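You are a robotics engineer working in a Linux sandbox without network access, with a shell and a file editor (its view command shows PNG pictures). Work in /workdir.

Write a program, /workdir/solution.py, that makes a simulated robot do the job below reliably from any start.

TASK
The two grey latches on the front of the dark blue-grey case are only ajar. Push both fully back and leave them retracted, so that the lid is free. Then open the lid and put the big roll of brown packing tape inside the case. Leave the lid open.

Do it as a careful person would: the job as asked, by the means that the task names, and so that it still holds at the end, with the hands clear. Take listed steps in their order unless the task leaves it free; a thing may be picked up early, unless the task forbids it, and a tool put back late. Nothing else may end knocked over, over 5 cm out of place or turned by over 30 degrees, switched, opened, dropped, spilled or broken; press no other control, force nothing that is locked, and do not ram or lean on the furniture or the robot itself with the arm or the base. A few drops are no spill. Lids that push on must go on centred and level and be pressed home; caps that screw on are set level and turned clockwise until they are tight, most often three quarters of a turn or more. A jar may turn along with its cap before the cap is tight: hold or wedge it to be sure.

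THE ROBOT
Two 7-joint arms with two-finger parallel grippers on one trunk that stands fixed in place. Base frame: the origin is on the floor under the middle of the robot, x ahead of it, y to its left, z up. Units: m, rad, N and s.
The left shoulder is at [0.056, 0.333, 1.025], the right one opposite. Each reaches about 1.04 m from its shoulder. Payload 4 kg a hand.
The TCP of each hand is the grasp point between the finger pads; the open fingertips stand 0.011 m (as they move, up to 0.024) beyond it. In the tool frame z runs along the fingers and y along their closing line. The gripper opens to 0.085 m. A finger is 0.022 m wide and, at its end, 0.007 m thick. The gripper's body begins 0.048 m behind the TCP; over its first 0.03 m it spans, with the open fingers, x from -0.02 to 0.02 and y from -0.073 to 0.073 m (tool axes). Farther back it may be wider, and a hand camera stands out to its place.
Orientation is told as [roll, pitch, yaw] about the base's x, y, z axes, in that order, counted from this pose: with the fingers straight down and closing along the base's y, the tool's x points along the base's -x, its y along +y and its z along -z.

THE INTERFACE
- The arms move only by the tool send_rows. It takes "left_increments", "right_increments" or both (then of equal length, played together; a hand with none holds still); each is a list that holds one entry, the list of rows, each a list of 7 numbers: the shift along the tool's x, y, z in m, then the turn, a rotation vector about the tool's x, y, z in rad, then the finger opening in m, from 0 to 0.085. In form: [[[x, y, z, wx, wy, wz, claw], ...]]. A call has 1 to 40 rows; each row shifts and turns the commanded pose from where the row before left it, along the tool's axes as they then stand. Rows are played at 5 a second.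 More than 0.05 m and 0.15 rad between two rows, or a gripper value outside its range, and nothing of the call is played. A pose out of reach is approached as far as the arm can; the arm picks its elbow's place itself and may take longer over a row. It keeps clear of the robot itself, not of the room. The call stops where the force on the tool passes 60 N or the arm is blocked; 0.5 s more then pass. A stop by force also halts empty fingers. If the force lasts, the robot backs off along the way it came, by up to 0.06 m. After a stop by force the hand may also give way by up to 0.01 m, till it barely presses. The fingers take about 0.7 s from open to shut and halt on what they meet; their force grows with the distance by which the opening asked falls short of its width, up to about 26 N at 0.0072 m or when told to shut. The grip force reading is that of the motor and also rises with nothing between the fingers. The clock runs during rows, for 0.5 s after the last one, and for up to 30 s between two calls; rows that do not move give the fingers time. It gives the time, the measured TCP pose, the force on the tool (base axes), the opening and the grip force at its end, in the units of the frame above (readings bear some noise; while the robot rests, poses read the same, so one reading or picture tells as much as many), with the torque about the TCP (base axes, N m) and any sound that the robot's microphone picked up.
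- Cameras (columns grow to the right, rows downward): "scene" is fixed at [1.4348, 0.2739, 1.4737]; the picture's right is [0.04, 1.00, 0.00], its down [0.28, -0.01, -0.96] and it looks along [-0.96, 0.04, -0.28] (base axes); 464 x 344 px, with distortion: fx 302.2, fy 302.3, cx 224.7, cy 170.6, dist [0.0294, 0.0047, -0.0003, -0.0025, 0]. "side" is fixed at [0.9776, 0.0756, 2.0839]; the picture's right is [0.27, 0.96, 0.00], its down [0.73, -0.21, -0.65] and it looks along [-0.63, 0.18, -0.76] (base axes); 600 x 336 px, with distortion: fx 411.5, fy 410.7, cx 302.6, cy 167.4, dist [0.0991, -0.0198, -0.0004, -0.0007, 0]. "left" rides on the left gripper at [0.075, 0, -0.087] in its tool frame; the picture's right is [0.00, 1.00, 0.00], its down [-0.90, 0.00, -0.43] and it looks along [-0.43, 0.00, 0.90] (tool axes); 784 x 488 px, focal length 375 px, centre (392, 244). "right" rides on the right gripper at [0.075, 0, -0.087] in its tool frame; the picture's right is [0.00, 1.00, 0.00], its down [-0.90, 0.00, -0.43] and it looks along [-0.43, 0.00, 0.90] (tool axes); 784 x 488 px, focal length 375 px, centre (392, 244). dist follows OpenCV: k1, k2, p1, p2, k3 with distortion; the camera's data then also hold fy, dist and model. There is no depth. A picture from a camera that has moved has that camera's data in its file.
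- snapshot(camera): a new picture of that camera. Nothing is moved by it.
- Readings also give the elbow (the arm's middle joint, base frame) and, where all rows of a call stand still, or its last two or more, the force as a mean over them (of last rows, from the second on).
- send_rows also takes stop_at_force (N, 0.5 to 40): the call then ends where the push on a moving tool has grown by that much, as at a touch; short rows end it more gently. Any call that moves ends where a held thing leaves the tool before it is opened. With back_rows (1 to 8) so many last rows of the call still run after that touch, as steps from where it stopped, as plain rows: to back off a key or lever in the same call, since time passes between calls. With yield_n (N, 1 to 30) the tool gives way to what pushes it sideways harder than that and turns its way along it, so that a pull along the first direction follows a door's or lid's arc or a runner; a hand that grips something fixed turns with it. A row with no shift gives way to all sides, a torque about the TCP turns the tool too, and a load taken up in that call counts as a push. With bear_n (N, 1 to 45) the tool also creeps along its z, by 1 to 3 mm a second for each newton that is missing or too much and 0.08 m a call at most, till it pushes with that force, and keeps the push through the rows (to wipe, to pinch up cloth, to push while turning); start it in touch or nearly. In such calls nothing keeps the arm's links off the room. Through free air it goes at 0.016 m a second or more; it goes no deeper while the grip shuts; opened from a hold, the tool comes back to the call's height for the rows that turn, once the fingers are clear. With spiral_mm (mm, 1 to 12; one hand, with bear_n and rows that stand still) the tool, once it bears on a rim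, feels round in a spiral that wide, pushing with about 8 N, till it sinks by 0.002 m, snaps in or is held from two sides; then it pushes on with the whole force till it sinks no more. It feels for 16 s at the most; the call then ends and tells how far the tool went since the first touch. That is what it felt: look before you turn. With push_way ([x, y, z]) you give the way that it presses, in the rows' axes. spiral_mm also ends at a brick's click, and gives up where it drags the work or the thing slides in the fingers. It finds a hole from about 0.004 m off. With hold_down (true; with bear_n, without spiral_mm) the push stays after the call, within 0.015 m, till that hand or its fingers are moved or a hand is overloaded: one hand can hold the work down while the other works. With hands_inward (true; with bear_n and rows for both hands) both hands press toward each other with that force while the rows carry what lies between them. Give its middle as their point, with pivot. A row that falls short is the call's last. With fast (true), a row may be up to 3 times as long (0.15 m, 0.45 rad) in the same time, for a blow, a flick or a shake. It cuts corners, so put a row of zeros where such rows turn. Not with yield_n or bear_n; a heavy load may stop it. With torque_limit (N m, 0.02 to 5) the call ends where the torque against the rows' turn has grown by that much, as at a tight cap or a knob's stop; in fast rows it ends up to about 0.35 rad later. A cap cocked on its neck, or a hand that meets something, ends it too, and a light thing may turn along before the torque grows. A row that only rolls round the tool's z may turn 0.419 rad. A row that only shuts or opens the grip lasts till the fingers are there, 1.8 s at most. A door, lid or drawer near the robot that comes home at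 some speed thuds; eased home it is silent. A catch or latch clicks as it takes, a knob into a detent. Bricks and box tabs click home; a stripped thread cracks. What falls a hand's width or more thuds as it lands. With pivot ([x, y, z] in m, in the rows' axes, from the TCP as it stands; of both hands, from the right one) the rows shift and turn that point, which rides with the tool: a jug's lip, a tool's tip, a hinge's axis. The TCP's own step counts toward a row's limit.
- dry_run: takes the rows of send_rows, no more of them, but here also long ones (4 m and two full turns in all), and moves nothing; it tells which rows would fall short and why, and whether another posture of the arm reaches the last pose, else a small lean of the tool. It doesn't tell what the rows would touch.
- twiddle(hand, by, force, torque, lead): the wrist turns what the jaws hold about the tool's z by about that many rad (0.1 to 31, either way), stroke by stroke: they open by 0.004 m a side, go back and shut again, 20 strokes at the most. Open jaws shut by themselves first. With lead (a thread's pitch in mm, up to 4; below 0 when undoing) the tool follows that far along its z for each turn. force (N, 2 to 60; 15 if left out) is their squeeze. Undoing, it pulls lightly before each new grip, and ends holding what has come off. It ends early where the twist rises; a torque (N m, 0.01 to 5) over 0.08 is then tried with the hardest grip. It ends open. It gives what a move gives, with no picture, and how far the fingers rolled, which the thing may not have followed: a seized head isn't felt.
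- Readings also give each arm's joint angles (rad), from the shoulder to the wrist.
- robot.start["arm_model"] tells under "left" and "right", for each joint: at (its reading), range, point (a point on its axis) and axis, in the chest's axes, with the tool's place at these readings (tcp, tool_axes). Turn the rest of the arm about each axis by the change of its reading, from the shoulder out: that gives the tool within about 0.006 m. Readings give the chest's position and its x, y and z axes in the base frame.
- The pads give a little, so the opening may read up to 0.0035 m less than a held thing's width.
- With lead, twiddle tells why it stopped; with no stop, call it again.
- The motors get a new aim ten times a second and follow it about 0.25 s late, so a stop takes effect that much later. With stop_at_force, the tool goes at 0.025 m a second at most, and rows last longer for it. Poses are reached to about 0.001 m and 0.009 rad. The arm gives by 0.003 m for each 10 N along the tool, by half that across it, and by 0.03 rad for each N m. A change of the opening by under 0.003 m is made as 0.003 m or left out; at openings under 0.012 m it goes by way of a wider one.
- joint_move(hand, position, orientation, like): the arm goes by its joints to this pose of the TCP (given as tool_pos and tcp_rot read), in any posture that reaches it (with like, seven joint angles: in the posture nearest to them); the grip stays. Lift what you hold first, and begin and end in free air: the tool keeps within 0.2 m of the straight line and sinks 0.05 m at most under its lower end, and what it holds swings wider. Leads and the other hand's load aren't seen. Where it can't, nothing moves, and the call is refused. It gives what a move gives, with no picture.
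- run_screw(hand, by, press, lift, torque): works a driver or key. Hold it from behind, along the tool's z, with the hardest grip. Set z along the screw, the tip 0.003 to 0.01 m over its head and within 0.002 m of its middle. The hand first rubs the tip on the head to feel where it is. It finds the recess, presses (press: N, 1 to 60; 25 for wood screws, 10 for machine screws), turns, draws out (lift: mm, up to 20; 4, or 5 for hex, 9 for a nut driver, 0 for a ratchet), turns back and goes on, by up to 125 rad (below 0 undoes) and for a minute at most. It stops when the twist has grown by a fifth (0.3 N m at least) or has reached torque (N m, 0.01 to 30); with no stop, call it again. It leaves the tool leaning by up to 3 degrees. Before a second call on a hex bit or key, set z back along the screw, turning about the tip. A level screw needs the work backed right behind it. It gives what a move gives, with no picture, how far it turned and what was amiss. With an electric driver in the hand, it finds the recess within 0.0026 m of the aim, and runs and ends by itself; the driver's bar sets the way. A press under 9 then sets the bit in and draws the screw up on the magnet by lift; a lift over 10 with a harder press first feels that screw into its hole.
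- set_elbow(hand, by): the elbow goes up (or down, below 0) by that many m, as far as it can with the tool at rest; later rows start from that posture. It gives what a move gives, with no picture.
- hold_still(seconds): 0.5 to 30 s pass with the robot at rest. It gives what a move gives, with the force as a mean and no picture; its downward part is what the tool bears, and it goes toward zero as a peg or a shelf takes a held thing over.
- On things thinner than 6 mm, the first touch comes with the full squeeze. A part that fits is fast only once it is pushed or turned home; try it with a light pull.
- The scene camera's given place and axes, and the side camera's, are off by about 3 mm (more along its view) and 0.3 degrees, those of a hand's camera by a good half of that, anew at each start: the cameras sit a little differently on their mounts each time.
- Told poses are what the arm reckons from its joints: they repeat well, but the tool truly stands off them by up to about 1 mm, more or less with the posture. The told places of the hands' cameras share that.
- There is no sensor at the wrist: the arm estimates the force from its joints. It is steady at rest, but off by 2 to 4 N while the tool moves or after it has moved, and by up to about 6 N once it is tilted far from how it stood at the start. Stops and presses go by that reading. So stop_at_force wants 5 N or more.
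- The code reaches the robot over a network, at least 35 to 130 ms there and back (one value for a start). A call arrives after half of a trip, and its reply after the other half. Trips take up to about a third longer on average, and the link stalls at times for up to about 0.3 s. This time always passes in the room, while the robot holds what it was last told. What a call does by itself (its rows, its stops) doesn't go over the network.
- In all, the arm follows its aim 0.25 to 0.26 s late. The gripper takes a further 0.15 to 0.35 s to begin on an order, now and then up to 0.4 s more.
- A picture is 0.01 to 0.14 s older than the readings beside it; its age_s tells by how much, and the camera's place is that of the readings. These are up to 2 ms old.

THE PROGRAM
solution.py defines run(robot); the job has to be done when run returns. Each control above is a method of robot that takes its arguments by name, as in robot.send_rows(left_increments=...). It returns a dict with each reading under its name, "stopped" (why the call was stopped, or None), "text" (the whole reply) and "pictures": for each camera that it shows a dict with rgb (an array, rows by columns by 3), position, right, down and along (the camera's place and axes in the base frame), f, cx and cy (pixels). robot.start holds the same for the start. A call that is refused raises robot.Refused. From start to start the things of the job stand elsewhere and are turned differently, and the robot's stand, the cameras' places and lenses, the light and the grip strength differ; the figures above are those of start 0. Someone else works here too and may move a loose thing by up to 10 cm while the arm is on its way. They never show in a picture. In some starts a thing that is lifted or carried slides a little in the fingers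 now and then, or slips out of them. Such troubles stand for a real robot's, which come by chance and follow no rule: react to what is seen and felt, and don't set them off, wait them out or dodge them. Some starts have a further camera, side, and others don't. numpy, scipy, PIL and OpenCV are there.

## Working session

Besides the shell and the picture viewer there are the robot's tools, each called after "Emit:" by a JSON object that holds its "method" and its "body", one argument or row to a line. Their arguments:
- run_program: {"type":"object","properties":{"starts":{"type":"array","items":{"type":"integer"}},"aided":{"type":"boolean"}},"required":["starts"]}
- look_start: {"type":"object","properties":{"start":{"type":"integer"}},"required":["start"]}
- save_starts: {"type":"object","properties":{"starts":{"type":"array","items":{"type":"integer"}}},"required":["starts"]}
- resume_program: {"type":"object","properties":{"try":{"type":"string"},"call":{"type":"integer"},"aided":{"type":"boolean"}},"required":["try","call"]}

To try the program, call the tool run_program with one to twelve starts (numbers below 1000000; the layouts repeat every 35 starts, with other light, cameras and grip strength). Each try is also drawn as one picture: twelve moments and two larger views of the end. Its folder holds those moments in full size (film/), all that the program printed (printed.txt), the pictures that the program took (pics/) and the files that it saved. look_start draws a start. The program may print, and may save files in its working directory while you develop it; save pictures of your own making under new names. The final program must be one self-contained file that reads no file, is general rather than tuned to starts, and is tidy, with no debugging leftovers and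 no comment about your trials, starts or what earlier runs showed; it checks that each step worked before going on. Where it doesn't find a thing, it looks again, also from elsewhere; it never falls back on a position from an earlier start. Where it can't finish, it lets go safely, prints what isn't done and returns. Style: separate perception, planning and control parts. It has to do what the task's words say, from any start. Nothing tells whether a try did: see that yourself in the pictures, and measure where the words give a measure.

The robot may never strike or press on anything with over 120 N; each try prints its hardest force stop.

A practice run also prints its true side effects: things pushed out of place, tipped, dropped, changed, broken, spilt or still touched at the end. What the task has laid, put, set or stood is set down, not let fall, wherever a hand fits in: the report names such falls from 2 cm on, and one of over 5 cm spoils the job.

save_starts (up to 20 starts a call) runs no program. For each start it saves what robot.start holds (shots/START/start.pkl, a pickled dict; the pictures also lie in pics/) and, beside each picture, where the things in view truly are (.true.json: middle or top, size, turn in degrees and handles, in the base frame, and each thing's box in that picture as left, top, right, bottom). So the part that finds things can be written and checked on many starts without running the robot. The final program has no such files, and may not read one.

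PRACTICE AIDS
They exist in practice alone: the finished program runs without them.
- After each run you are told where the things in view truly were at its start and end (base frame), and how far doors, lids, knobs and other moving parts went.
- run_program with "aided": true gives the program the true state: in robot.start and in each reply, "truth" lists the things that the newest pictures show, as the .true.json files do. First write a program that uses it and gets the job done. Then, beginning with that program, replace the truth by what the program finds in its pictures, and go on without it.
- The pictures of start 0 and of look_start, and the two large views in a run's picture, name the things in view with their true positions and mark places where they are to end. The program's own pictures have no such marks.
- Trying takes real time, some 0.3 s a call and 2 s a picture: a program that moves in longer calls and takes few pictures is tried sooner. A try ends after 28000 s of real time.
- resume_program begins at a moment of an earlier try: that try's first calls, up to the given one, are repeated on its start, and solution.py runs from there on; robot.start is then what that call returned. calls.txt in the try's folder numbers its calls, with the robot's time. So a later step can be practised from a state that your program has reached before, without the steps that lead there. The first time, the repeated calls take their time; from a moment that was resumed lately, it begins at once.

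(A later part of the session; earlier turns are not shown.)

```bash
cd /workdir && cat src/e_arm.py src/f_plan.py src/g_opts.py
```

```text
# ======================================================================================
# Planning
# ======================================================================================

FINGER_HALF_WIDTH = 0.011
OPEN, OPEN_TIP, SHUT_TIP = 0.085, 0.011, 0.0235
CAMERA_IN_TOOL = np.array([0.075, 0.0, -0.087])
CAMERA_AXES_IN_TOOL = np.array([[0.0, -0.902, -0.431], [1.0, 0.0, 0.0], [0.0, -0.431, 0.902]])

# Balls (x, y, z, radius in the tool frame) that cover the hand behind its fingers, and the wrist.
HAND_BALLS = np.array(
    [[0, y, -0.072, 0.024] for y in (-0.05, -0.025, 0, 0.025, 0.05)]
    + [[0, 0, z, 0.043] for z in (-0.105, -0.135)]
    + [[0, 0, z, 0.048] for z in (-0.17, -0.21, -0.25)]
    + [[0.075, 0, -0.1, 0.033], [0.055, -0.025, -0.165, 0.025], [0.055, 0.025, -0.165, 0.025]])
# Balls along the arm: from joint, to joint, share of the way, radius.
LINK_BALLS = ([(1, 3, t, 0.055) for t in np.linspace(0.2, 0.85, 5)] + [(3, 5, 0.0, 0.07)]
              + [(3, 5, t, 0.05) for t in np.linspace(0.2, 0.8, 4)] + [(3, 5, 1.0, 0.062)])


class Arm:
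    """Kinematics of one arm. Every method takes whole batches of postures."""

    def __init__(self, start, hand):
        model, chest = start["arm_model"][hand], np.asarray(start["chest position"], float)
        self.hand = hand
        self.rest = np.asarray(model["at"], float)
        self.low, self.high = np.asarray(model["range"], float).T
        self.points = np.asarray(model["point"], float) + chest
        self.axes = unit(model["axis"])
        self.tcp = np.asarray(model["tcp"], float) + chest
        self.tool = Rotation.from_matrix(np.asarray(model["tool_axes"], float).T).as_matrix()
        self.cross = np.array([np.cross(np.eye(3), axis) for axis in self.axes])
        self.shoulder = np.array([*self.points[0, :2], self.points[1, 2]])

    def forward(self, q):
        """TCP, tool axes, and the places and axes of the joints."""
        turn = np.asarray(q) - self.rest
        R, shift = np.broadcast_to(np.eye(3), turn.shape[:-1] + (3, 3)), 0.0
        points, axes = [], []
        for i, cross in enumerate(self.cross):
            points.append(R @ self.points[i] + shift)
            axes.append(R @ self.axes[i])
            angle = turn[..., i, None, None]
            R = R @ (np.eye(3) + np.sin(angle) * cross + (1 - np.cos(angle)) * (cross @ cross))
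            shift = points[-1] - R @ self.points[i]
        return R @ self.tcp + shift, R @ self.tool, np.stack(points, -2), np.stack(axes, -2)

    def pose(self, q):
        return Pose(*self.forward(q)[:2])

    def solve(self, q, p, R, steps, settle=0.0):
        """Follow the shortest way in the joints to the poses (p, R), as the robot does.

        With settle, the spare freedom is used to draw the joints off their ends.
        Gives the postures and what is left of the error (m)."""
        for step in range(steps + 1):
            tcp, axes_now, points, axes = self.forward(q)
            turn = Rotation.from_matrix(R @ axes_now.swapaxes(-1, -2)).as_rotvec()
            error = np.concatenate([p - tcp, 0.25 * turn], -1)
            if step == steps:
                return q, np.linalg.norm(error, axis=-1)
            J = np.concatenate([np.cross(axes, tcp[:, None] - points), 0.25 * axes], -1).swapaxes(-1, -2)
            drift = -(settle if step < steps - 5 else 0.0) * ((2 * q - self.low - self.high) / (self.high - self.low)) ** 3
            wanted = error - (J @ drift[..., None])[..., 0]
            dq = drift + (J.swapaxes(-1, -2) @ np.linalg.solve(J @ J.swapaxes(-1, -2) + 2e-4 * np.eye(6), wanted[..., None]))[..., 0]
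            q = np.clip(q + dq * np.minimum(1, 0.5 / (np.abs(dq).max(-1, keepdims=True) + 1e-9)), self.low, self.high)

    def room(self, q):
        """How far the nearest joint is from its end (rad); a stretched elbow counts as at its end."""
        room = np.minimum(q - self.low, self.high - q)
        room[..., 3] = np.minimum(q[..., 3] - 0.25, self.high[3] - q[..., 3] + 0.1)
        return room.min(-1)

    def balls(self, q, tool_balls):
        """Centres and radii of balls that cover the arm's links, followed by those that ride on the tool."""
        tcp, R, points, _ = self.forward(q)
        links = np.stack([points[..., a, :] * (1 - t) + points[..., b, :] * t for a, b, t, _ in LINK_BALLS], -2)
        riding = tcp[..., None, :] + tool_balls[:, :3] @ R.swapaxes(-1, -2)
        return np.concatenate([links, riding], -2), np.r_[[ball[3] for ball in LINK_BALLS], tool_balls[:, 3]]

    def capsules(self, q):
        """The arm in one posture as an obstacle to the other: (from, to, radius)."""
        tcp, R, points, _ = self.forward(q)
        return [(self.shoulder * [1, 1, 0], self.shoulder, 0.06), (points[1], points[3], 0.065),
                (points[3], points[5], 0.065), (points[5], tcp - 0.03 * R[:, 2], 0.09)]


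def finger_balls(opening):
    return np.array([[0, s * (opening / 2 + out), z, r] for s in (-1, 1)
                     for out, z, r in ((0.003, 0.012, 0.013), (0.008, -0.012, 0.016), (0.018, -0.038, 0.018))])


def segment_distance(points, a, b):
    along = np.clip((points - a) @ (b - a) / ((b - a) @ (b - a) + 1e-12), 0, 1)
    return np.linalg.norm(points - a - along[..., None] * (b - a), axis=-1)


FITTINGS = Box((-0.15, -0.185, 1.0), (0.15, -CASE_HALF_Y, 1.065))
MAST = [(np.array([-0.08, 0, 0.7]), np.array([-0.08, 0, 1.5]), 0.04),
        (np.array([-0.08, 0, 1.55]), np.array([-0.08, 0, 1.55]), 0.13)]
CLUTTER_TOP_Z = 0.97
REAR_LIMIT_X = -0.4


@dataclass(frozen=True)
class Scene:
    """What an arm has to keep clear of at one point of a route."""
    case: Case
    boxes: list
    fingers: float = None            # their opening, or None where they are meant to touch the case
    hand_floor: float = CLUTTER_TOP_Z
    finger_dip: float = 0.0          # how far the fingers may go below the hand's floor

    def gaps(self, arm, q, other_arm):
        """For each ball of the arm in turn: its gap to the floor, to the things around and to the arm's own parts."""
        tool_balls = HAND_BALLS if self.fingers is None else np.vstack([HAND_BALLS, finger_balls(self.fingers)])
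        centres, radii = arm.balls(q, tool_balls)
        links = len(LINK_BALLS)
        floor = np.repeat([CLUTTER_TOP_Z - 0.04, self.hand_floor, self.hand_floor - self.finger_dip],
                          [links, len(HAND_BALLS), len(tool_balls) - len(HAND_BALLS)])
        around = [centres[..., 0] - REAR_LIMIT_X] + [segment_distance(centres, a, b) - r - 0.02 for a, b, r in MAST + other_arm]
        if self.case:
            local = self.case.to_local(centres)
            around += [box.distance(local) for box in self.boxes]
        column = segment_distance(centres[..., links - 2:, :], arm.shoulder * [1, 1, 0], arm.shoulder) - 0.075
        upper_arm = np.linalg.norm(centres[..., links:, None, :] - centres[..., None, :4, :], axis=-1).min(-1) - 0.065
        return np.concatenate([centres[..., 2] - floor - radii, np.min(around, 0) - radii,
                               column - radii[links - 2:], upper_arm - radii[links:]], -1)

    def clearance(self, arm, q, other_arm):
        return self.gaps(arm, q, other_arm).min(-1)


def free_air(case, opening=OPEN):
    """The scene for moves that are to touch nothing. A case that is not found yet may stand anywhere."""
    if case is None:
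        return Scene(None, [], opening, LID_TOP_Z + 0.02)
    return Scene(case, case_boxes(case.lid) + [FITTINGS], opening)


@dataclass(frozen=True)
class Option:
    """One way to do a step: named waypoints in the base frame, and how little it is liked."""
    cost: float
    way: list                        # of (name, Pose)


@dataclass(frozen=True)
class Route:
    hand: str
    option: Option
    start: np.ndarray                # the posture at the first waypoint
    cost: float


def seed_postures(arm, p, R):
    """Elbow-up postures with the wrist in the right direction, one for each of some turns of the wrist."""
    wrist = p - 0.31 * R[:, :, 2] - arm.shoulder
    base = np.arctan2(wrist[:, 1], wrist[:, 0]) * arm.axes[0, 2]
    seeds = []
    for q5, q6, q7 in ((0, 1, -1.5), (0, 1, 1.5), (0, -1, -1.5), (0, -1, 1.5)):
        seeds.append(np.column_stack([base, np.tile([0.5, 0, 1.4, q5, q6, q7], (len(p), 1))]))
    return seeds


def rank_routes(arm, q_now, other_arm, options, scenes, least_gap=0.008):
    """Play every option through on the arm's model, from several postures; the feasible ones, best first.

    All options have the same number of waypoints, and scenes holds one scene for each."""
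    if not options:
        return []
    P = np.array([[pose.p for _, pose in option.way] for option in options])
    Rs = np.array([[pose.R for _, pose in option.way] for option in options])
    reach = np.linalg.norm(P - 0.31 * Rs[..., 2] - arm.shoulder, axis=-1)
    within = np.flatnonzero((reach.max(1) < 0.728) & (reach.min(1) > 0.25))
    if not len(within):
        return []
    seeds = seed_postures(arm, P[within, 0], Rs[within, 0]) + [np.tile(q_now, (len(within), 1))]
    which = np.tile(within, len(seeds))
    q, error = arm.solve(np.vstack(seeds), P[which, 0], Rs[which, 0], steps=25, settle=0.3)
    start, room, gap, jump = q, np.full(len(q), np.inf), np.full(len(q), np.inf), np.zeros(len(q))
    for k, scene in enumerate(scenes):
        before = max(k - 1, 0)
        turns = Rotation.from_matrix(Rs[:, before].swapaxes(1, 2) @ Rs[:, k]).as_rotvec()
        shifts = P[:, k] - P[:, before]
        count = int(np.ceil(max(np.linalg.norm(shifts[which], axis=1).max() / 0.04,
                                np.linalg.norm(turns[which], axis=1).max() / 0.25, 1)))
        for share in np.arange(1, count + 1) / count:
            if k:
                aim = Rs[which, before] @ Rotation.from_rotvec(turns[which] * share).as_matrix()
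                reached, error = arm.solve(q, P[which, before] + shifts[which] * share, aim, steps=3)
                jump, q = np.abs(reached - q).max(1), reached
            room = np.minimum(room, arm.room(q))
            gap = np.minimum(gap, scene.clearance(arm, q, other_arm))
            good = (error < 0.002) & (jump < 0.6) & (room > 0.12) & (gap > least_gap)
            which, q, start, room, gap = which[good], q[good], start[good], room[good], gap[good]
            if not len(which):
                return []
    costs = (np.array([option.cost for option in options])[which] + 0.12 * np.abs(start - q_now).max(1)
             + 4 * np.maximum(0.5 - room, 0) + 40 * np.maximum(least_gap + 0.025 - gap, 0))
    return [Route(arm.hand, options[which[i]], start[i], costs[i]) for i in np.argsort(costs)]


def joint_line(q0, q1, count):
    return np.moveaxis(np.linspace(q0, q1, count), 0, -2)


def plan_transit(arm, q0, q1, scene, other_arm, rng, detour=False):
    """Postures to pass from q0 to q1 in straight, clear moves of the joints, or None.

    A gap may be narrow only where, and as far as, it is so at either end."""
    ends = scene.gaps(arm, np.array([q0, q1]), other_arm)
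    share = np.linspace(0, 1, 30)[:, None]

    def clear(a, b, gaps_a, gaps_b):
        needed = np.minimum(0.04, np.minimum(gaps_a + 0.1 * share, gaps_b + 0.1 * (1 - share)) - 0.004)
        return (scene.gaps(arm, joint_line(a, b, len(share)), other_arm) > needed).all((-2, -1))

    corners = [q0, q1] if not detour and clear(q0, q1, *ends) else None
    for spread in (0.25, 0.4, 0.6, 0.9):
        if corners:
            break
        vias = q0 + (q1 - q0) * rng.uniform(0.1, 0.9, (200, 1)) + rng.normal(0, spread, (200, 7))
        vias = np.clip(vias, arm.low + 0.3, arm.high - 0.3)
        vias = vias[scene.clearance(arm, vias, other_arm) > 0.05]
        vias = vias[clear(q0, vias, ends[0], 1.0) & clear(vias, q1, 1.0, ends[1])]
        if len(vias):
            corners = [q0, vias[(np.linalg.norm(vias - q0, axis=1) + np.linalg.norm(vias - q1, axis=1)).argmin()], q1]
    return corners and [q for a, b in zip(corners, corners[1:]) for q in short_hops(arm, a, b)]


def short_hops(arm, q0, q1):
    """Split a move of the joints till the tool keeps near a straight line in each part."""
    path = arm.forward(joint_line(q0, q1, 20))[0]
    if segment_distance(path, path[0], path[-1]).max() < 0.15 and path[:, 2].min() > path[[0, -1], 2].min() - 0.035:
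        return [q1]
    middle = (q0 + q1) / 2
    return short_hops(arm, q0, middle) + short_hops(arm, middle, q1)


def camera_pose(eye, target, spin):
    """The tool pose that puts its camera at eye with the target above the fingers in the picture."""
    z = unit(target - eye)
    upright = tool_axes(z, np.cross(z, Z_AXIS + 1e-3))
    camera = upright @ rotation(Z_AXIS, spin) @ rotation(X_AXIS, -0.2)
    R = Rotation.from_matrix(camera @ CAMERA_AXES_IN_TOOL.T).as_matrix()
    return Pose(eye - R @ CAMERA_IN_TOOL, R)


def look_options(case, target, distance, bearings, elevations, rng, count=120):
    """Views of the target from within these ranges of bearing and elevation, their middles preferred."""
    options = []
    for a, b, spin in rng.uniform(-1, 1, (count, 3)):
        bearing, elevation = np.interp(a, (-1, 1), bearings), np.interp(b, (-1, 1), elevations)
        eye = target + distance * (np.cos(elevation) * heading(bearing) + np.sin(elevation) * Z_AXIS)
        cost = 0.4 * (a * a + b * b) + 0.8 * np.sin(spin * np.pi) ** 2
        options.append(Option(cost, [("ready", camera_pose(eye, target, spin * np.pi))]))
    return options, [free_air(case)]


def park_options(case, arm):
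    """Places beside the shoulder, clear of the case however far its lid is open."""
    side = np.sign(arm.shoulder[1])
    options = [Option(0.02 * abs(bearing - 100), [("ready", Pose(spot, rotation(Z_AXIS, yaw) @ TOOL_DOWN))])
               for bearing in (70, 100, 130) for yaw in np.radians(np.arange(0, 360, 45))
               for spot in [arm.shoulder + 0.3 * heading(side * np.radians(bearing)) + 0.2 * Z_AXIS]]
    scene = free_air(case)
    return options, [replace(scene, boxes=scene.boxes + [lid_box(angle) for angle in np.linspace(0, LID_STOP, 6)])]


def near_side(case):
    """-1 or 1: at which end of the case's x the robot stands."""
    return 1.0 if case.to_local(np.zeros(3))[0] > 0 else -1.0


def latch_options(case, x):
    """The shut fingers lie slantwise on the hook of the latch and carry it round to its stop."""
    options = []
    for slope, skew, flip in itertools.product(np.radians([30, 40]), np.radians(np.arange(-60, 61, 15)), (-1, 1)):
        under = np.array([0, -np.sin(slope), -np.cos(slope)])
        inward = np.array([0, np.cos(slope), -np.sin(slope)])
        z = np.cos(skew) * inward + np.sin(skew) * X_AXIS
        R = tool_axes(z, flip * np.cross(under, z))
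        lead = FINGER_HALF_WIDTH * np.sin(skew)
        offset = -0.009 * under + (0.009 - abs(lead)) * inward + lead * X_AXIS - SHUT_TIP * z
        arc = [Pose(latch_tip(x, angle) + offset, R) for angle in np.linspace(LATCH_AJAR, LATCH_STOP + 0.18, 12)]
        clear = arc[0].backed(0.065).shifted([0, -0.008, 0.025])
        way = ([("ready", clear), ("above", arc[0].shifted([0, -0.003, 0.015]))] + [("push", pose) for pose in arc]
               + [("leave", arc[-1].shifted([0, -0.005, 0.04])), ("leave", clear)])
        options.append(Option(0.4 * abs(skew) + slope, [(name, case.place(pose)) for name, pose in way]))
    return options, [Scene(case, case_boxes(0))] * len(options[0].way)


def jaw_axes(swing, slope, pitch, flip):
    """Axes of jaws that close along the lid's normal: swung round it, sloped about the hinge and pitched."""
    level = np.array([[flip, 0, 0], [0, 0, 1], [0, -flip, 0]])
    return rotation(X_AXIS, -slope) @ rotation(Z_AXIS, -swing) @ rotation(X_AXIS, -pitch) @ level


LID_ANGLES = np.radians([4, 9, 15, 22, 29, 36, 43, 50, 54, 59, 63, 67, 71, 76, 81, 86, 92, 99, 105])


def under_keeper(corner, R):
    """The open tool (case frame) with the leading corner of its lower pad at this point."""
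    lead = FINGER_HALF_WIDTH * R[:, 0] * np.sign(R[1, 0])
    return Pose(corner - lead + OPEN / 2 * R[:, 1] * np.sign(R[2, 1]) - OPEN_TIP * R[:, 2], R)


def lid_options(case, rng, count=400):
    """The lower of the open fingers lifts the lid by a latch's keeper, while the upper one reaches over its top.

    Near its balance, where it is light, the fingers slide farther on and along to the nearer corner.
    The lid lies loosely between them all the way, and they ease it over to its stop."""
    away = -near_side(case)
    options = []
    for _ in range(count):
        far, early, flip = rng.random() < 0.45, rng.random() < 0.4, rng.choice((-1, 1))
        keeper_x = away * LATCH_XS[far]
        last_x = keeper_x if far and rng.random() < 0.4 else -away * (CASE_HALF_X - 0.024)
        first, entering = rng.uniform((42, 10), (55, 45)) if far else rng.uniform((48, 30), (84, 84))
        last = rng.uniform(5, 45) if last_x == keeper_x else rng.uniform(40, 100)
        entry, moved, turned = np.radians((54, 67, 80) if early else (76, 86, 99))
        knots = (0, entry / 2, entry, moved if far else entry + 0.01, turned, LID_STOP)
        swings = np.radians([first, first + (entering - first) * rng.random(), entering, entering, (entering + 3 * last) / 4, last])
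        pitches = np.radians(np.r_[0, 0, 0, 0, rng.choice((0, 0, -8, -15), 2)])
        corner = np.array([keeper_x + away * np.interp(swings[:3].max(), (1.0, 1.4), (0.006, 0.0)),
                           -CASE_HALF_Y - 0.001, KEEPER_UNDERSIDE_Z])

        def axes(angle, slope=0.0):
            return jaw_axes(away * np.interp(angle, knots, swings), slope, np.interp(angle, knots, pitches), flip)

        def riding(angle):
            slope = np.interp(angle, (entry - 0.4, entry - 0.07), np.radians([12, 16 if early else 12]))
            inset = np.interp(angle, (0.1, entry - 0.07, entry), (0, 0.003, 0.013 if early else 0.003))
            return under_keeper(corner + [0, inset, -0.2 * inset], axes(angle, slope)).with_lid(angle)

        def caging(angle):
            x = np.interp(angle, (entry + 0.05, moved + 0.07), (keeper_x if far else last_x, last_x))
            height = (RIM_Z + LID_TOP_Z) / 2 - 0.03 * np.sin(np.interp(angle, knots, pitches))
            return Pose([x, 0.02 - CASE_HALF_Y, height] - OPEN_TIP * axes(angle)[:, 2], axes(angle)).with_lid(angle)

        hook = riding(0.0).shifted([0, 0, -0.0065])
        way = ([("ready", hook.backed(0.04).shifted([0, -0.035, 0.004])), ("near", hook.shifted([-away * 0.005, -0.02, 0.002])),
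                ("hook", hook)] + [("swing", riding(angle) if angle <= entry else caging(angle)) for angle in LID_ANGLES]
               + [("leave", caging(LID_STOP).backed(0.085))])
        cost = (0.6 * far + 0.3 * early + 1.5 * max(swings[:3].max() - 1.2, 0)
                + 0.4 * np.abs(np.diff(swings)).sum() + np.abs(pitches).max())
        options.append(Option(cost, [(name, case.place(pose)) for name, pose in way]))
    return options, [Scene(case, case_boxes(angle)) for angle in (0, 0, 0, *LID_ANGLES, LID_STOP)]


GRIP_DEPTH, GRIP_TIP, GRIP_OPENING, RELEASE_OPENING = 0.04, 0.022, 0.052, 0.042


def roll_grip(tilt, flip):
    """The tool as it pinches the roll's wall, in the roll's own frame.

    It comes down on the face that looks along z, tilted about its closing line toward x."""
    z = np.array([np.sin(tilt), 0.0, -np.cos(tilt)])
    depth = GRIP_DEPTH * np.cos(tilt) ** 1.2
    tips = np.array([depth * np.tan(tilt) / 2, flip[0] * (ROLL_OUTER + ROLL_INNER) / 2,
                     ROLL_HEIGHT / 2 - depth + FINGER_HALF_WIDTH * np.sin(tilt)])
    return Pose(tips - GRIP_TIP * z, tool_axes(z, flip[1] * np.cross(Y_AXIS, z)))


def bearing_of(point, seen_from):
    return np.arctan2(point[1] - seen_from[1], point[0] - seen_from[0])


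def nearness(clutter, points, margin):
    """From 0 to 1: how far into the margin around these points the clutter comes."""
    gaps = np.linalg.norm(clutter[:, None, :2] - np.asarray(points)[:, :2], axis=-1)
    return max(1 - gaps.min(initial=margin) / margin, 0.0)


def carry_options(case, roll, shoulder, spots, clutter, rng, count=400):
    """Pinch the roll by its wall, carry it over the table and the rim, and set it down flat on one of the spots."""
    start = roll.origin
    clutter = clutter[np.linalg.norm(clutter - start, axis=1) < 0.2]
    options = []
    for spot in spots[rng.integers(len(spots), size=count)]:
        end = spot + ROLL_HEIGHT / 2 * Z_AXIS
        inside = body_box().distance(case.to_local(end)) < 0
        tilt = np.radians(rng.choice((0, 0, 8, 16, 24) if inside else np.arange(0, 60, 8)))
        lean = np.radians(rng.choice((0, 15, 30))) * inside
        aside, turn = rng.normal(0, (0.5 if tilt else 2.0, 0.4)) * rng.choice((1, 1, 3))
        grip = roll_grip(tilt, rng.choice((-1, 1), 2))
        face = roll.axis * (rng.choice((-1, 1)) if roll.tilt == UPRIGHT else 1)
        first = tool_axes(face, heading(bearing_of(start, shoulder) + aside) - 1.5 * Z_AXIS)
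        spin = Rotation.from_matrix(rotation(Z_AXIS, bearing_of(end, shoulder) + aside + turn) @ first.T).as_rotvec()

        def held(middle, turned=0.0, leaned=0.0):
            R = rotation(heading(bearing_of(middle, shoulder) - np.pi / 2), leaned) @ rotation(spin, turned) @ first
            return Pose(middle + R @ grip.p, R @ grip.R)

        grasp = held(start)
        fingers = grasp.p + finger_balls(GRIP_OPENING)[:, :3] @ grasp.R.T
        if fingers[:, 2].min() < TABLE_Z + 0.01:
            continue
        top = RIM_Z + 0.03 + ROLL_HEIGHT / 2 + ROLL_OUTER * np.sin(lean) if inside else start[2] + 0.1
        x, y, _ = case.to_local(start)
        out = case.to_base([x, min(y, -0.27), start[2] + 0.06])
        before = case.to_base([(x + case.to_local(end)[0]) / 2, -0.27, top]) if inside else out
        lowering = [held(np.array([*end[:2], z]), 1, share * lean)
                    for z, share in ((top, 1), ((top + end[2]) / 2 + 0.01, 0.3), (end[2] + 0.04, 0), (end[2] - 0.012, 0))]
        levelled = float(roll.tilt > 0)
        ready = grasp.backed(0.13)
        aloft = ready.shifted(max(CLUTTER_TOP_Z + 0.04 - ready.p[2], 0.0) * Z_AXIS)
        way = [("aloft", aloft), ("ready", ready), ("near", grasp.backed(0.05)), ("grasp", grasp),
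               ("lift", held(start + 0.025 * Z_AXIS)), ("carry", held(out, levelled)),
               ("carry", held(before, max(levelled, 0.5 * inside), lean)),
               *zip(("over", "lower", "lower", "set"), lowering)]
        camera_beyond = grasp.R[:, 0] @ case.R[:, 0] * -near_side(case)
        cost = (tilt + np.arccos(max(-grasp.R[2, 2], 0.0) - 1e-9) + 0.8 * lean + 0.1 * np.linalg.norm(spin)
                + 0.25 * max(camera_beyond, 0) + 1.5 * np.linalg.norm(case.to_local(end)[:2]) * inside
                + 4.0 * nearness(clutter, fingers[fingers[:, 2] < TABLE_Z + 0.045], 0.035))
        options.append(Option(cost, way))
    boxes = wall_boxes() + [lid_box(case.lid), FITTINGS]
    return options, [Scene(case, boxes, GRIP_OPENING, TABLE_Z, finger_dip=0.04)] * len(way)


def spots_inside(case):
    return case.to_base([[x, y, CASE_FLOOR_Z] for x in np.linspace(-0.085, 0.085, 7) for y in np.linspace(-0.045, 0.045, 5)])


def spots_in_front(case, roll, clutter):
    """Bare spots on the table before the case to which the roll could be brought, the nearest to the case first."""
    spots = case.to_base([[x, y, TABLE_Z] for y in (-0.28, -0.33, -0.38, -0.43) for x in (0, -0.05, 0.05, -0.1, 0.1)])
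    return [spot for spot in spots if not nearness(clutter, [spot], 0.1) and np.linalg.norm(spot - roll.origin) > 0.06]
```

```bash
cd /workdir && cat src/h_ctl.py src/i_job.py; cat dev_trace.py
```

```text
# ======================================================================================
# Control
# ======================================================================================

class Body:
    """The robot's arms and cameras, behind a few plain commands."""

    def __init__(self, robot):
        self.robot, self.reading = robot, robot.start
        self.arms = {hand: Arm(robot.start, hand) for hand in HANDS}
        self.fixed_cameras = [name for name in robot.start["pictures"] if name not in HANDS]
        self.mounts = {name: Mount(name in HANDS) for name in (*HANDS, *self.fixed_cameras)}
        self.aims = {hand: self.pose(hand) for hand in HANDS}
        self.openings = dict.fromkeys(HANDS, OPEN)

    def joints(self, hand):
        return np.asarray(self.reading[f"{hand}_joint angles"], float)

    def pose(self, hand):
        turn = Rotation.from_euler("xyz", self.reading[f"{hand}_tcp_rot"]).as_matrix()
        return Pose(np.asarray(self.reading[f"{hand}_tool_pos"], float), turn @ TOOL_DOWN)

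    def width(self, hand):
        return self.reading[f"{hand}_width"]

    def send(self, hand, rows, **options):
        """Play the rows; whether all of them were played in full."""
        for first in range(0, len(rows), 40):
            self.reading = self.robot.send_rows(**{f"{hand}_increments": [rows[first:first + 40]]}, **options)
            if self.reading["stopped"] or "out of reach" in self.reading["text"]:
                self.aims[hand] = self.pose(hand)
                return False
        return True

    def follow(self, hand, poses, step=0.035, turn=0.1, **options):
        """Go straight from pose to pose, in rows of at most this step (m) and turn (rad)."""
        rows = []
        for pose in poses:
            at = self.aims[hand]
            spin = Rotation.from_matrix(at.R.T @ pose.R).as_rotvec()
            count = int(np.ceil(max(np.linalg.norm(pose.p - at.p) / step, np.linalg.norm(spin) / turn, 1)))
            for i in range(count):
                axes = at.R @ rotation(spin, i / count)
                rows.append(np.r_[(pose.p - at.p) @ axes / count, spin / count, self.openings[hand]].tolist())
            self.aims[hand] = pose
        return self.send(hand, rows, **options)

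    def grip(self, hand, opening):
        if opening != self.openings[hand]:
            self.openings[hand] = opening
            self.send(hand, [[0.0] * 6 + [opening]] * 3)

    def take_posture(self, hand, q):
        """Go there by the joints; whether the arm arrived."""
        pose = self.arms[hand].pose(q)
        angles = Rotation.from_matrix(pose.R @ TOOL_DOWN).as_euler("xyz")
        try:
            self.reading = self.robot.joint_move(hand=hand, position=pose.p.tolist(), orientation=angles.tolist(), like=q.tolist())
        except self.robot.Refused:
            return False
        self.aims[hand] = self.pose(hand)
        return not self.reading["stopped"] and np.abs(self.joints(hand) - q).max() < 0.5

    def view(self, camera, picture=None):
        """A picture (a new one, if none is given) with the robot's own arms marked as hidden."""
        view = View(picture or self.robot.snapshot(camera=camera)["pictures"][camera], self.mounts[camera])
        for hand, arm in self.arms.items():
            fingers = finger_balls(self.width(hand))
            if hand == camera:
                pose, balls = self.pose(hand), np.vstack([fingers, HAND_BALLS[:5]])
                view.hide(pose.p + balls[:, :3] @ pose.R.T, balls[:, 3] + 0.002)
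            else:
                centres, radii = arm.balls(self.joints(hand), np.vstack([HAND_BALLS, fingers]))
                view.hide(centres, radii + 0.008)
        view.balance()
        return view

    def fixed_views(self):
        return [self.view(camera) for camera in self.fixed_cameras]


class Trip:
    """A route under way. It knows how far along the tool is, so that it can go back as well as on."""

    def __init__(self, body, route):
        self.body, self.hand = body, route.hand
        self.names, self.poses = map(list, zip(*route.option.way))
        self.place = 0

    def correct(self, planned, found, names=None):
        """Move waypoints (all, if none are named) along with a thing that is not quite where it was planned for."""
        R = found.R @ planned.R.T
        for i, pose in enumerate(self.poses):
            if names is None or self.names[i] in names:
                self.poses[i] = Pose(found.origin + R @ (pose.p - planned.origin), R @ pose.R)

    def to(self, name, **options):
        """Go on, or back, to the last waypoint of this name; whether the tool got there unhindered."""
        goal = len(self.names) - 1 - self.names[::-1].index(name)
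        way = 1 if goal >= self.place else -1
        order = [i for i in range(len(self.poses))[::way] if way * self.place < way * i <= way * goal] or [goal]
        corners = [self.body.aims[self.hand].p] + [self.poses[i].p for i in order]
        arrived = self.body.follow(self.hand, [self.poses[i] for i in order], **options)
        if arrived:
            self.place = goal
        else:
            gaps = [segment_distance(self.body.pose(self.hand).p, a, b) for a, b in zip(corners, corners[1:])]
            self.place = order[np.argmin(gaps)] - way / 2
        return arrived


def other(hand):
    return HANDS[1 - HANDS.index(hand)]


class Pilot:
    """Chooses routes and brings an arm to their start, with the other arm parked out of the way."""

    def __init__(self, body, rng):
        self.body, self.rng = body, rng

    def capsules(self, hand, q=None):
        return self.body.arms[hand].capsules(self.body.joints(hand) if q is None else q)

    def parking(self, hand, case):
        """The posture in which the arm waits."""
        arm, q = self.body.arms[hand], self.body.joints(hand)
        routes = rank_routes(arm, q, [], *park_options(case, arm), least_gap=0.02)
        return routes[0].start if routes else q

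    def travel(self, hand, q, case):
        """Take the arm through free air to this posture, by a detour if the first way fails."""
        for attempt in range(4):
            scene = free_air(case, self.body.width(hand))
            hops = plan_transit(self.body.arms[hand], self.body.joints(hand), q, scene,
                                self.capsules(other(hand)), self.rng, detour=attempt > 0)
            if hops and all(self.body.take_posture(hand, hop) for hop in hops):
                return True
        return False

    def park(self, hand, case):
        q = self.parking(hand, case)
        there = np.linalg.norm(self.body.arms[hand].pose(q).p - self.body.pose(hand).p) < 0.03
        return there or self.travel(hand, q, case)

    def park_both(self, case):
        waiting = [hand for hand in HANDS if not self.park(hand, case)]
        return all([self.park(hand, case) for hand in waiting])

    def routes(self, make, case, hands=HANDS, rounds=1, least_gap=0.008):
        """The feasible routes among the options that make(arm) draws, best first; it draws on while there are none."""
        parked = {hand: self.capsules(other(hand), self.parking(other(hand), case)) for hand in hands}
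        found = []
        for drawn in range(4 * rounds):
            if found and drawn >= rounds:
                break
            gap = least_gap if drawn < 2 * rounds else least_gap / 2
            for hand in hands:
                arm = self.body.arms[hand]
                found += rank_routes(arm, self.body.joints(hand), parked[hand], *make(arm), gap)
        return sorted(found, key=lambda route: route.cost)

    def begin(self, routes, case, opening=OPEN):
        """The trip along the best of the routes whose start can be reached, or None."""
        for route in routes[:6]:
            if self.park(other(route.hand), case) or self.park_both(case):
                self.body.grip(route.hand, opening)
                trip = Trip(self.body, route)
                if self.travel(route.hand, route.start, case) and trip.to("ready"):
                    return trip
        return None


# ======================================================================================
# The task
# ======================================================================================

TRIES = 4
CASE_SURE = 0.4
LATCH_RETRACTED, LATCH_RAISED = np.radians(72), np.radians(62)
LID_OPEN = np.radians(85)
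LEAST_WALL, MOST_WALL = 0.012, 0.028


class Job:
    def __init__(self, robot):
        self.rng = np.random.default_rng(0)
        self.body = Body(robot)
        self.pilot = Pilot(self.body, self.rng)
        self.case = None
        self.case_views = [self.body.view(*item) for item in robot.start["pictures"].items()]

    # ---- looking

    def look(self, target, distance, bearings, elevations, hands=HANDS):
        """A view of the target from a hand's camera, or None if no arm can bring it there."""
        routes = self.pilot.routes(lambda arm: look_options(self.case, target, distance, bearings, elevations, self.rng),
                                   self.case, hands, least_gap=0.03)
        trip = self.pilot.begin(routes, self.case)
        return trip and self.body.view(trip.hand)

    def look_down(self, target, distance=0.52):
        bearing = bearing_of(np.zeros(3), target)
        return self.look(target, distance, (bearing - 1.5, bearing + 1.5), (0.8, 1.5))

    def look_at_front(self):
        bearing = self.case.yaw - np.pi / 2 + 0.45 * near_side(self.case)
        return self.look(self.case.to_base([0, -0.1, 1.03]), 0.45, (bearing - 0.55, bearing + 0.55), (0.35, 0.85))

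    def ever_wider(self, views, targets):
        """Sets of pictures to search: these, then new ones with the arms parked, then looks down on the targets."""
        yield views
        self.pilot.park_both(self.case)
        fixed = self.body.fixed_views()
        yield fixed
        for target in targets:
            view = self.look_down(target)
            if view:
                yield [view]

    # ---- the case

    def find_case(self):
        """Search the table for the case, and tell its front by the latches."""
        targets = [0.7 * heading(bearing) + 0.95 * Z_AXIS for bearing in np.radians([0, 50, -50, 90, -90])]
        for views in self.ever_wider(self.case_views, targets):
            sureness, case = best_case(views, search_case(views), 0.024)
            if sureness < CASE_SURE:
                continue
            sureness, roll = best_roll(views, case, table_spots(case), 0.0)
            in_front = roll.origin if sureness > ROLL_SEEN else np.zeros(3)
            sides = [case, replace(case, yaw=case.yaw + np.pi)]
            for self.case in sorted(sides, key=lambda side: side.to_local(in_front)[1]):
                self.case_views = list(views)
                if self.measure_case():
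                    return
            self.case = None
        raise Unfinished("the case was not found")

    def measure_case(self):
        """Measure the case from nearby; whether a latch shows where the front is taken to be."""
        view = self.look_at_front()
        if not view:
            return False
        self.refine_case(view, (0.03, 0.02, 0.01, 0.005, 0.003))
        return any(latch_angle(view, self.case, x) is not None for x in LATCH_XS)

    def refine_case(self, view, reaches=(0.006, 0.004, 0.003)):
        self.case_views.append(view)
        self.case = fit_edges(self.case_views, self.case, case_outline, reaches, calibrate=True)

    def follow_case(self, views):
        """Take the lid's angle and, if it has been moved, the case's place from new pictures; whether it has been."""
        known = replace(self.case, lid=lid_angle(views, self.case))
        sureness = case_evidence(views, known)
        if sureness < CASE_SURE + 0.12:
            guesses = [replace(place, lid=lid) for place in places_around(known, 0.09, 5) for lid in (0.0, LID_STOP)]
            better, case = best_case(views, guesses, 0.032)
            if better > max(sureness + 0.08, CASE_SURE) and np.linalg.norm(case.origin - known.origin) > 0.008:
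                self.case, self.case_views = case, list(views)
                return True
        if known.lid != self.case.lid:
            self.case, self.case_views = known, list(views)
        return False

    def measure_case_anew(self):
        """After a step that failed: forget the earlier pictures, since the case may have slid."""
        self.case_views = self.body.fixed_views()
        self.follow_case(self.case_views)
        self.measure_case()

    # ---- the latches

    def retract_latches(self, xs=LATCH_XS):
        for x in xs:
            self.repeat(lambda: self.push_latch(x), "a latch is not pushed fully back")

    def repeat(self, step, complaint):
        for _ in range(TRIES):
            if step():
                return
            self.measure_case_anew()
        raise Unfinished(complaint)

    def push_latch(self, x):
        """Push the latch at x back, unless it is; whether it is seen retracted afterwards."""
        planned = self.case
        trip = self.pilot.begin(self.pilot.routes(lambda arm: latch_options(planned, x), planned), planned, 0.0)
        if not trip:
            return False
        view = self.body.view(trip.hand)
        if self.follow_case([view] + self.body.fixed_views()):
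            return False
        self.refine_case(view)
        angle = latch_angle(view, self.case, x)
        if angle is not None and angle < LATCH_RETRACTED:
            trip.correct(planned, self.case)
            if not (trip.to("above") and trip.to("push", step=0.004) and trip.to("leave")):
                trip.to("ready")
            angle = latch_angle(self.body.view(trip.hand), self.case, x)
        return angle is not None and angle >= LATCH_RETRACTED

    # ---- the lid

    def open_lid(self):
        self.repeat(self.lift_lid, "the lid is not open")

    def lift_lid(self):
        """Swing the lid over to its stop, unless it is open; whether it is seen open afterwards."""
        if self.case.lid < LID_OPEN:
            routes = self.pilot.routes(lambda arm: lid_options(self.case, self.rng), self.case, rounds=3)
            trip = self.pilot.begin(routes, self.case)
            if not trip or self.follow_case([self.body.view(trip.hand)] + self.body.fixed_views()):
                return False
            swung_over = trip.to("near") and trip.to("hook", step=0.005) and trip.to("swing", step=0.012, turn=0.05)
            trip.to("leave" if swung_over else "ready", step=0.012, turn=0.05)
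            self.follow_case([self.body.view(trip.hand)] + self.body.fixed_views())
        return self.case.lid >= LID_OPEN

    # ---- the roll

    def stow_roll(self):
        views = []
        for _ in range(3 * TRIES):
            roll, views = self.find_roll(views)
            if roll is None:
                return
            views = self.move_roll(roll, clutter(views, self.case, roll))
        raise Unfinished("the roll is not in the case")

    def find_roll(self, views):
        """The roll on the table, or None if it is in the case, and the pictures that show it."""
        places = [(0, 0), (0, -0.4), (-0.35, -0.2), (0.35, -0.2), (0, -0.8), (0, 0.35)]
        targets = self.case.to_base([[x, y, TABLE_Z] for x, y in places])
        for views in self.ever_wider(views + self.body.fixed_views(), targets):
            if roll_is_inside(views, self.case):
                return None, views
            sureness, roll = find_roll(views, self.case)
            if sureness > ROLL_SURE and not roll.tilt:
                return roll, views
            closer = self.look_down(roll.origin, 0.4) if sureness > ROLL_LIKELY else None
            if closer:
                sureness, roll = find_roll([closer], self.case, near=roll)
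                if sureness > ROLL_SEEN:
                    return roll, views + [closer]
        raise Unfinished("the roll was not found")

    def carry_routes(self, roll, spots, clutter, rounds):
        return self.pilot.routes(lambda arm: carry_options(self.case, roll, arm.shoulder, np.array(spots), clutter, self.rng),
                                 self.case, rounds=rounds)

    def move_roll(self, roll, clutter):
        """Bring the roll into the case or, where no arm can do that in one go, nearer to it.

        Gives the last picture that the hand took with the roll at rest."""
        routes = self.carry_routes(roll, spots_inside(self.case), clutter, 2)
        spots = spots_in_front(self.case, roll, clutter)
        while spots and not routes:
            routes, spots = self.carry_routes(roll, spots[:5], clutter, 1), spots[5:]
        trip = self.pilot.begin(routes, self.case, GRIP_OPENING)
        if not trip:
            raise Unfinished("the roll is out of reach")
        if not self.pick_up(trip, roll):
            self.body.grip(trip.hand, GRIP_OPENING)
            trip.to("ready")
            view = self.body.view(trip.hand)
            trip.to("aloft")
            return [view]
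        return self.carry(trip)

    def holds_roll(self, hand):
        return self.body.width(hand) > LEAST_WALL

    def line_up(self, trip, roll):
        """Aim the trip at the roll as the hand sees it. Gives that roll, or None if it needs a new plan."""
        sureness, seen = find_roll([self.body.view(trip.hand)], self.case, near=roll)
        if sureness < ROLL_SEEN or np.linalg.norm(seen.origin - roll.origin) > 0.018 or abs(seen.axis @ roll.axis) < 0.95:
            return None
        aimed = replace(roll, x=seen.x, y=seen.y)
        trip.correct(roll, aimed, ("aloft", "ready", "near", "grasp", "lift"))
        return aimed

    def pick_up(self, trip, roll):
        """Close in on the roll by sight and pinch its wall; whether the fingers hold it."""
        roll = self.line_up(trip, roll)
        if not (roll and trip.to("near") and self.line_up(trip, roll) and trip.to("near")
                and trip.to("grasp", step=0.005, stop_at_force=15)):
            return False
        self.body.grip(trip.hand, 0.0)
        return LEAST_WALL < self.body.width(trip.hand) < MOST_WALL

    def carry(self, trip):
        """Carry the roll and set it down; where the way is barred, put it back where it was."""
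        hand, pace = trip.hand, dict(step=0.025, turn=0.08)
        arrived = (trip.to("lift", step=0.01) and trip.to("over", **pace) and self.holds_roll(hand)
                   and not self.follow_case(self.body.fixed_views()) and trip.to("lower", **pace))
        if not self.holds_roll(hand):
            self.body.grip(hand, GRIP_OPENING)
            trip.to("over", **pace)
            return [self.body.view(hand)]
        if arrived:
            trip.to("set", step=0.003, stop_at_force=8)
        else:
            trip.to("lift", **pace)
            trip.to("grasp", step=0.003, stop_at_force=8)
        self.body.grip(hand, RELEASE_OPENING)
        trip.to("lower" if arrived else "near", **pace)
        view = self.body.view(hand)
        trip.to("over" if arrived else "aloft", **pace)
        return [view]

    # ---- the end

    def look_over(self):
        """See that the lid and the latches still stand as they were left, and set them right if not."""
        view = self.look_at_front()
        self.follow_case(([view] if view else []) + self.body.fixed_views())
        angles = {x: view and latch_angle(view, self.case, x) for x in LATCH_XS}
        self.retract_latches([x for x, angle in angles.items() if angle is not None and angle < LATCH_RAISED])
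        self.open_lid()


def run(robot):
    job = Job(robot)
    steps = {"find the case": job.find_case, "retract both latches": job.retract_latches, "open the lid": job.open_lid,
             "put the roll inside": job.stow_roll, "leave the latches retracted and the lid open": job.look_over}
    try:
        for name in list(steps):
            steps[name]()
            del steps[name]
        print("Done: both latches are retracted, the lid is open and the roll is in the case.")
    except (Unfinished, robot.Refused) as trouble:
        print(f"Stopped: {trouble}. Not done: {'; '.join(steps)}.")
    job.pilot.park_both(job.case)


# ---- development tracing
import time as _time, pickle as _pickle
np.set_printoptions(precision=3, suppress=True, linewidth=200)
_LOG=[]
def _wrap(cls, name, show):
    f = getattr(cls, name)
    def g(self, *a, **k):
        r = f(self, *a, **k)
        m = show(self, a, k, r)
        if m: print(m)
        return r
    setattr(cls, name, g)
def _heard(b): return [l for l in b.reading['text'].split('\n') if 'heard' in l]
def _to(s, a, k, r):
    b = s.body; e = (b.pose(s.hand).p - b.aims[s.hand].p) * 1e3
    if a[0]=='set' and not r and 'force' in b.reading['stopped']: return print(' set %.0f' % (1e3*(b.pose(s.hand).p[2]-s.poses[-1].p[2])-12), end=' ')
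    if not r or _heard(b) or (np.abs(e).max() > 3 and a[0]!='push'):
        return '  t%.0f to %s %s place %s err %s F %s w %.3f %s %s' % (b.reading['t'], a[0], r, s.place, e.round(0), b.reading[s.hand + '_ft_force'], b.width(s.hand), (b.reading['stopped'] or '')[:50], _heard(b)) + ('' if r or b.reading['stopped'] else b.reading['text'][-400:])
_wrap(Trip, 'to', _to)
_wrap(Body, 'take_posture', lambda s, a, k, r: None if r else '  HOP %s failed want %s have %s %s' % (a[0], a[1], s.joints(a[0]), s.reading['stopped']))
_wrap(Pilot, 'travel', lambda s, a, k, r: None if r else '  TRAVEL failed')
_wrap(Pilot, 'routes', lambda s, a, k, r: print('t%.0f %d %s' % (s.body.reading['t'], len(r), r and '%s %.2f %.2f' % (r[0].hand[0], r[0].cost, r[0].option.cost)), end=' '))
_c = lambda c: c and '(%.4f %.4f %.2f lid %.0f)' % (c.x, c.y, np.degrees(c.yaw), np.degrees(c.lid))
_wrap(Job, 'measure_case', lambda s, a, k, r: 'measure %s %s' % (r, _c(s.case)))
_wrap(Job, 'follow_case', lambda s, a, k, r: ' MOVED '+_c(s.case) if r else print(' ev %.2f lid %.0f' % (case_evidence(a[0], s.case), np.degrees(s.case.lid)), end=''))
_wrap(Job, 'push_latch', lambda s, a, k, r: 'latch %s %s' % (r, _c(s.case)))
_wrap(Job, 'find_roll', lambda s, a, k, r: 'roll ' + str(r[0] and (r[0].origin, round(np.degrees(r[0].yaw)), round(np.degrees(r[0].tilt)))))
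_wrap(Job, 'pick_up', lambda s, a, k, r: 'pick %s w %.4f' % (r, s.body.width(a[0].hand)))
import sys as _sys
_JOB=[]
_wrap(Job, 'find_case', lambda s, a, k, r: None)
def _view(s, a, k, r):
    f = _sys._getframe(2); names = []
    job = None
    while f:
        if isinstance(f.f_locals.get('self'), Job):
            job = f.f_locals['self']; names.append(f.f_code.co_name)
        f = f.f_back
    case = getattr(job, 'case', None)
    _LOG.append(dict(cam=a[0], by=names, reading={k: v for k, v in s.reading.items() if k != 'pictures'}, case=case and (case.x, case.y, case.yaw, case.lid), error=s.mounts[a[0]].error.copy()))
    _pickle.dump(_LOG, open('views.pkl', 'wb'))
_wrap(Body, 'view', _view)
_la = latch_angle
def latch_angle(view, case, x):
    S = 5 * np.array([[outline_score([view], place, latch_boxes(x, a), 0.002, 0.0015) for a in np.radians(np.arange(0, 81, 5))] for place in places_around(case, 0.003, 3)]).max(0)
    i = S.argmax(); print('   L%+.2f %d: %.2f (%.2f)' % (x, 5 * i, S[i], S[np.abs(np.arange(17) - i) > 3].max()), end='')
    return np.radians(5 * i) if S[i] > 0.3 else None
_run = run
def run(robot):
    jm = robot.joint_move
    class R:
        def __getattr__(s, n): return getattr(robot, n)
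        def joint_move(s, **k):
            try: return jm(**k)
            except robot.Refused as e:
                print('  REFUSED', str(e)[:300]); raise
    t = _time.process_time()
    _run(R())
    print('cpu %.0f' % (_time.process_time() - t))
```

```bash
cd /workdir && ls runs runs/024 runs/024/* | head -80; cat tr.py summ.py | head -60
```

```text
runs:
003_start13
004_start13
005_start29
006_start25
007_start25
008_start25
009_start0
009_start25
010_start0
011_start25
012_start14
012_start21
012_start28
012_start34
012_start7
013_start28
014_start28
015_start14
015_start21
015_start28
015_start34
016_start0
016_start14
016_start21
016_start34
017_start0
017_start2
018_start40
018_start41
018_start42
018_start43
018_start44
018_start45
019_start46
019_start47
019_start48
019_start49
019_start76
019_start78
020_start50
020_start51
020_start52
020_start53
020_start54
020_start55
020_start56
020_start57
020_start58
020_start59
020_start60
020_start61
021_start1
021_start27
021_start28
021_start3
021_start4
022_start1
022_start27
022_start3
022_start4
023_start28
023_start29
023_start30
024_start62
024_start63
024_start64
024_start65
024_start66
024_start67
024_start68
024_start69
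030_start27
030_start62
030_start68
import pickle,json,glob,numpy as np,os
def load(s):
    d=pickle.load(open(f'/workdir/shots/{s}/start.pkl','rb'))
    T={}
    for f in glob.glob(f'/workdir/shots/{s}/pics/*.true.json'):
        for t in json.load(open(f))['things']: T.setdefault(t['name'],t)
    return d,T
def case_true(T):
    a=np.array(T['left transit case latch']['pivot']);b=np.array(T['right transit case latch']['pivot'])
    yaw=np.arctan2(*(b-a)[1::-1]);c=np.array(T['transit case lid']['centre'])[:2]
    return c,yaw
import pickle,json,glob,numpy as np,os
for s in sorted(int(x) for x in os.listdir('shots')):
    d=pickle.load(open(f'shots/{s}/start.pkl','rb'))
    T={}
    for f in glob.glob(f'shots/{s}/pics/*.true.json'):
        for t in json.load(open(f))['things']: T.setdefault(t['name'],t)
    c=T['transit case'];r=T['packing tape roll'];l=T['left transit case latch'];lid=T['transit case lid']
    print(s,list(d['pictures']),'case',c['centre'],c['size'],c['yaw'],'roll',r['centre'],r['size'],'latch',l['now'],T['right transit case latch']['now'],l['shut_open'],lid['shut_open'],'L',d['left_tool_pos'],'R',d['right_tool_pos'], len(T))ls: cannot access 'runs/024': No such file or directory
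ls: cannot access 'runs/024/*': No such file or directory
```

```bash
cd /workdir && ls -R runs/024_start68 | head -70; cat runs/024_start68/printed.txt; echo; cat runs/024_start62/printed.txt
```

```text
runs/024_start68:
calls.txt
film
film.png
pics
printed.txt
solution.py
views.pkl

runs/024_start68/film:
00_0s.png
01_27s.png
02_49s.png
03_77s.png
04_99s.png
05_123s.png
06_147s.png
07_182s.png
08_215s.png
09_253s.png
10_303s.png
11_347s.png

runs/024_start68/pics:
000_left.json
000_left.png
000_right.json
000_right.png
000_scene.json
000_scene.png
000_side.json
000_side.png
006_right.json
006_right.png
011_right.json
011_right.png
012_scene.json
012_scene.png
017_right.json
017_right.png
022_right.json
022_right.png
023_scene.json
023_scene.png
028_right.json
028_right.png
038_left.json
038_left.png
039_scene.json
039_scene.png
048_left.json
048_left.png
049_scene.json
049_scene.png
050_scene.json
050_scene.png
056_left.json
056_left.png
058_left.json
058_left.png
068_left.json
068_left.png
069_scene.json
069_scene.png
075_left.json
075_left.png
086_right.json
086_right.png
088_right.json
088_right.png
t0 396 r 0.31 0.06    L-0.13 25: 0.95 (0.73)measure True (0.7246 0.2904 0.05 lid 0)
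t16 121 r 0.79 0.52  ev 0.65 lid 0   L-0.13 25: 0.72 (0.31)   L-0.13 75: 0.70 (0.24)latch True (0.7252 0.2906 0.14 lid 0)
t36 37 r 1.30 0.84  ev 0.65 lid 0   L+0.13 25: 0.72 (0.25)   L+0.13 80: 0.69 (0.36)latch True (0.7252 0.2905 0.11 lid 0)
t50 820 l 0.82 0.04  ev 0.39 lid 0 ev 0.78 lid 105roll (array([ 0.644, -0.264,  0.824]), 0, 0)
t98 35 l 2.66 1.43 pick True w 0.0220
  t122 to over False place 6.5 err [0. 0. 0.] F [1.8, -0.5, 0.1] w 0.000 stopped in row 24 (left hand): the held thing left ['heard: thud']
t126 176 l 0.11 0.04 roll (array([ 0.88 , -0.082,  0.857]), 96, 90)
t138 0 [] t138 85 r 2.04 1.87 pick True w 0.0236
 ev 0.73 lid 105 set 19 roll (array([0.843, 0.016, 0.824]), 21, 0)
t193 1 l 4.33 1.57 pick True w 0.0220
  t234 to over False place 6.5 err [0. 0. 0.] F [2.1, 0.4, 1.9] w 0.000 stopped in row 13 (left hand): the held thing left ['heard: thud']
roll (array([ 0.967, -0.027,  0.824]), 0, 0)
t238 0 [] t238 35 r 3.18 2.11 pick True w 0.0240
 ev 0.73 lid 105 set 5 roll (array([0.782, 0.009, 0.824]), 0, 0)
t287 7 l 1.89 1.36 pick True w 0.0212
  t322 to over False place 6.5 err [0. 0. 0.] F [1.4, 0.0, 0.9] w 0.000 stopped in row 24 (left hand): the held thing left ['heard: thud, thud']
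roll None
t325 455 r 0.21 0.05  ev 0.76 lid 105   L-0.13 80: 0.95 (0.71)   L+0.13 80: 0.59 (0.23)Done: both latches are retracted, the lid is open and the roll is in the case.
cpu 48

t0 325 r 0.25 0.04    L-0.13 20: 0.85 (0.40)measure True (0.7254 0.1137 0.15 lid 0)
t16 121 r 0.77 0.52  ev 0.61 lid 0   L-0.13 25: 0.77 (0.28)   L-0.13 75: 0.80 (0.31)latch True (0.7250 0.1132 0.09 lid 0)
t35 36 r 0.90 0.73  ev 0.59 lid 0   L+0.13 25: 0.95 (0.79)   L+0.13 80: 0.91 (0.58)latch True (0.7248 0.1129 0.04 lid 0)
t47 860 l 0.84 0.04  ev 0.33 lid 0 ev 0.74 lid 105roll (array([ 0.727, -0.395,  0.824]), 0, 0)
t98 47 r 2.25 1.36 pick False w 0.0517
roll (array([ 0.663, -0.433,  0.824]), -1, 0)
t121 42 r 2.23 1.13 pick True w 0.0199
  t144 to over False place 6.5 err [0. 0. 0.] F [-0.4, -2.6, -1.1] w 0.000 stopped in row 29 (right hand): the held thing lef ['heard: thud']
roll None
t146 384 r 0.32 0.16  ev 0.82 lid 105   L-0.13 80: 0.89 (0.59)   L+0.13 80: 0.53 (0.33)Done: both latches are retracted, the lid is open and the roll is in the case.
cpu 28
```

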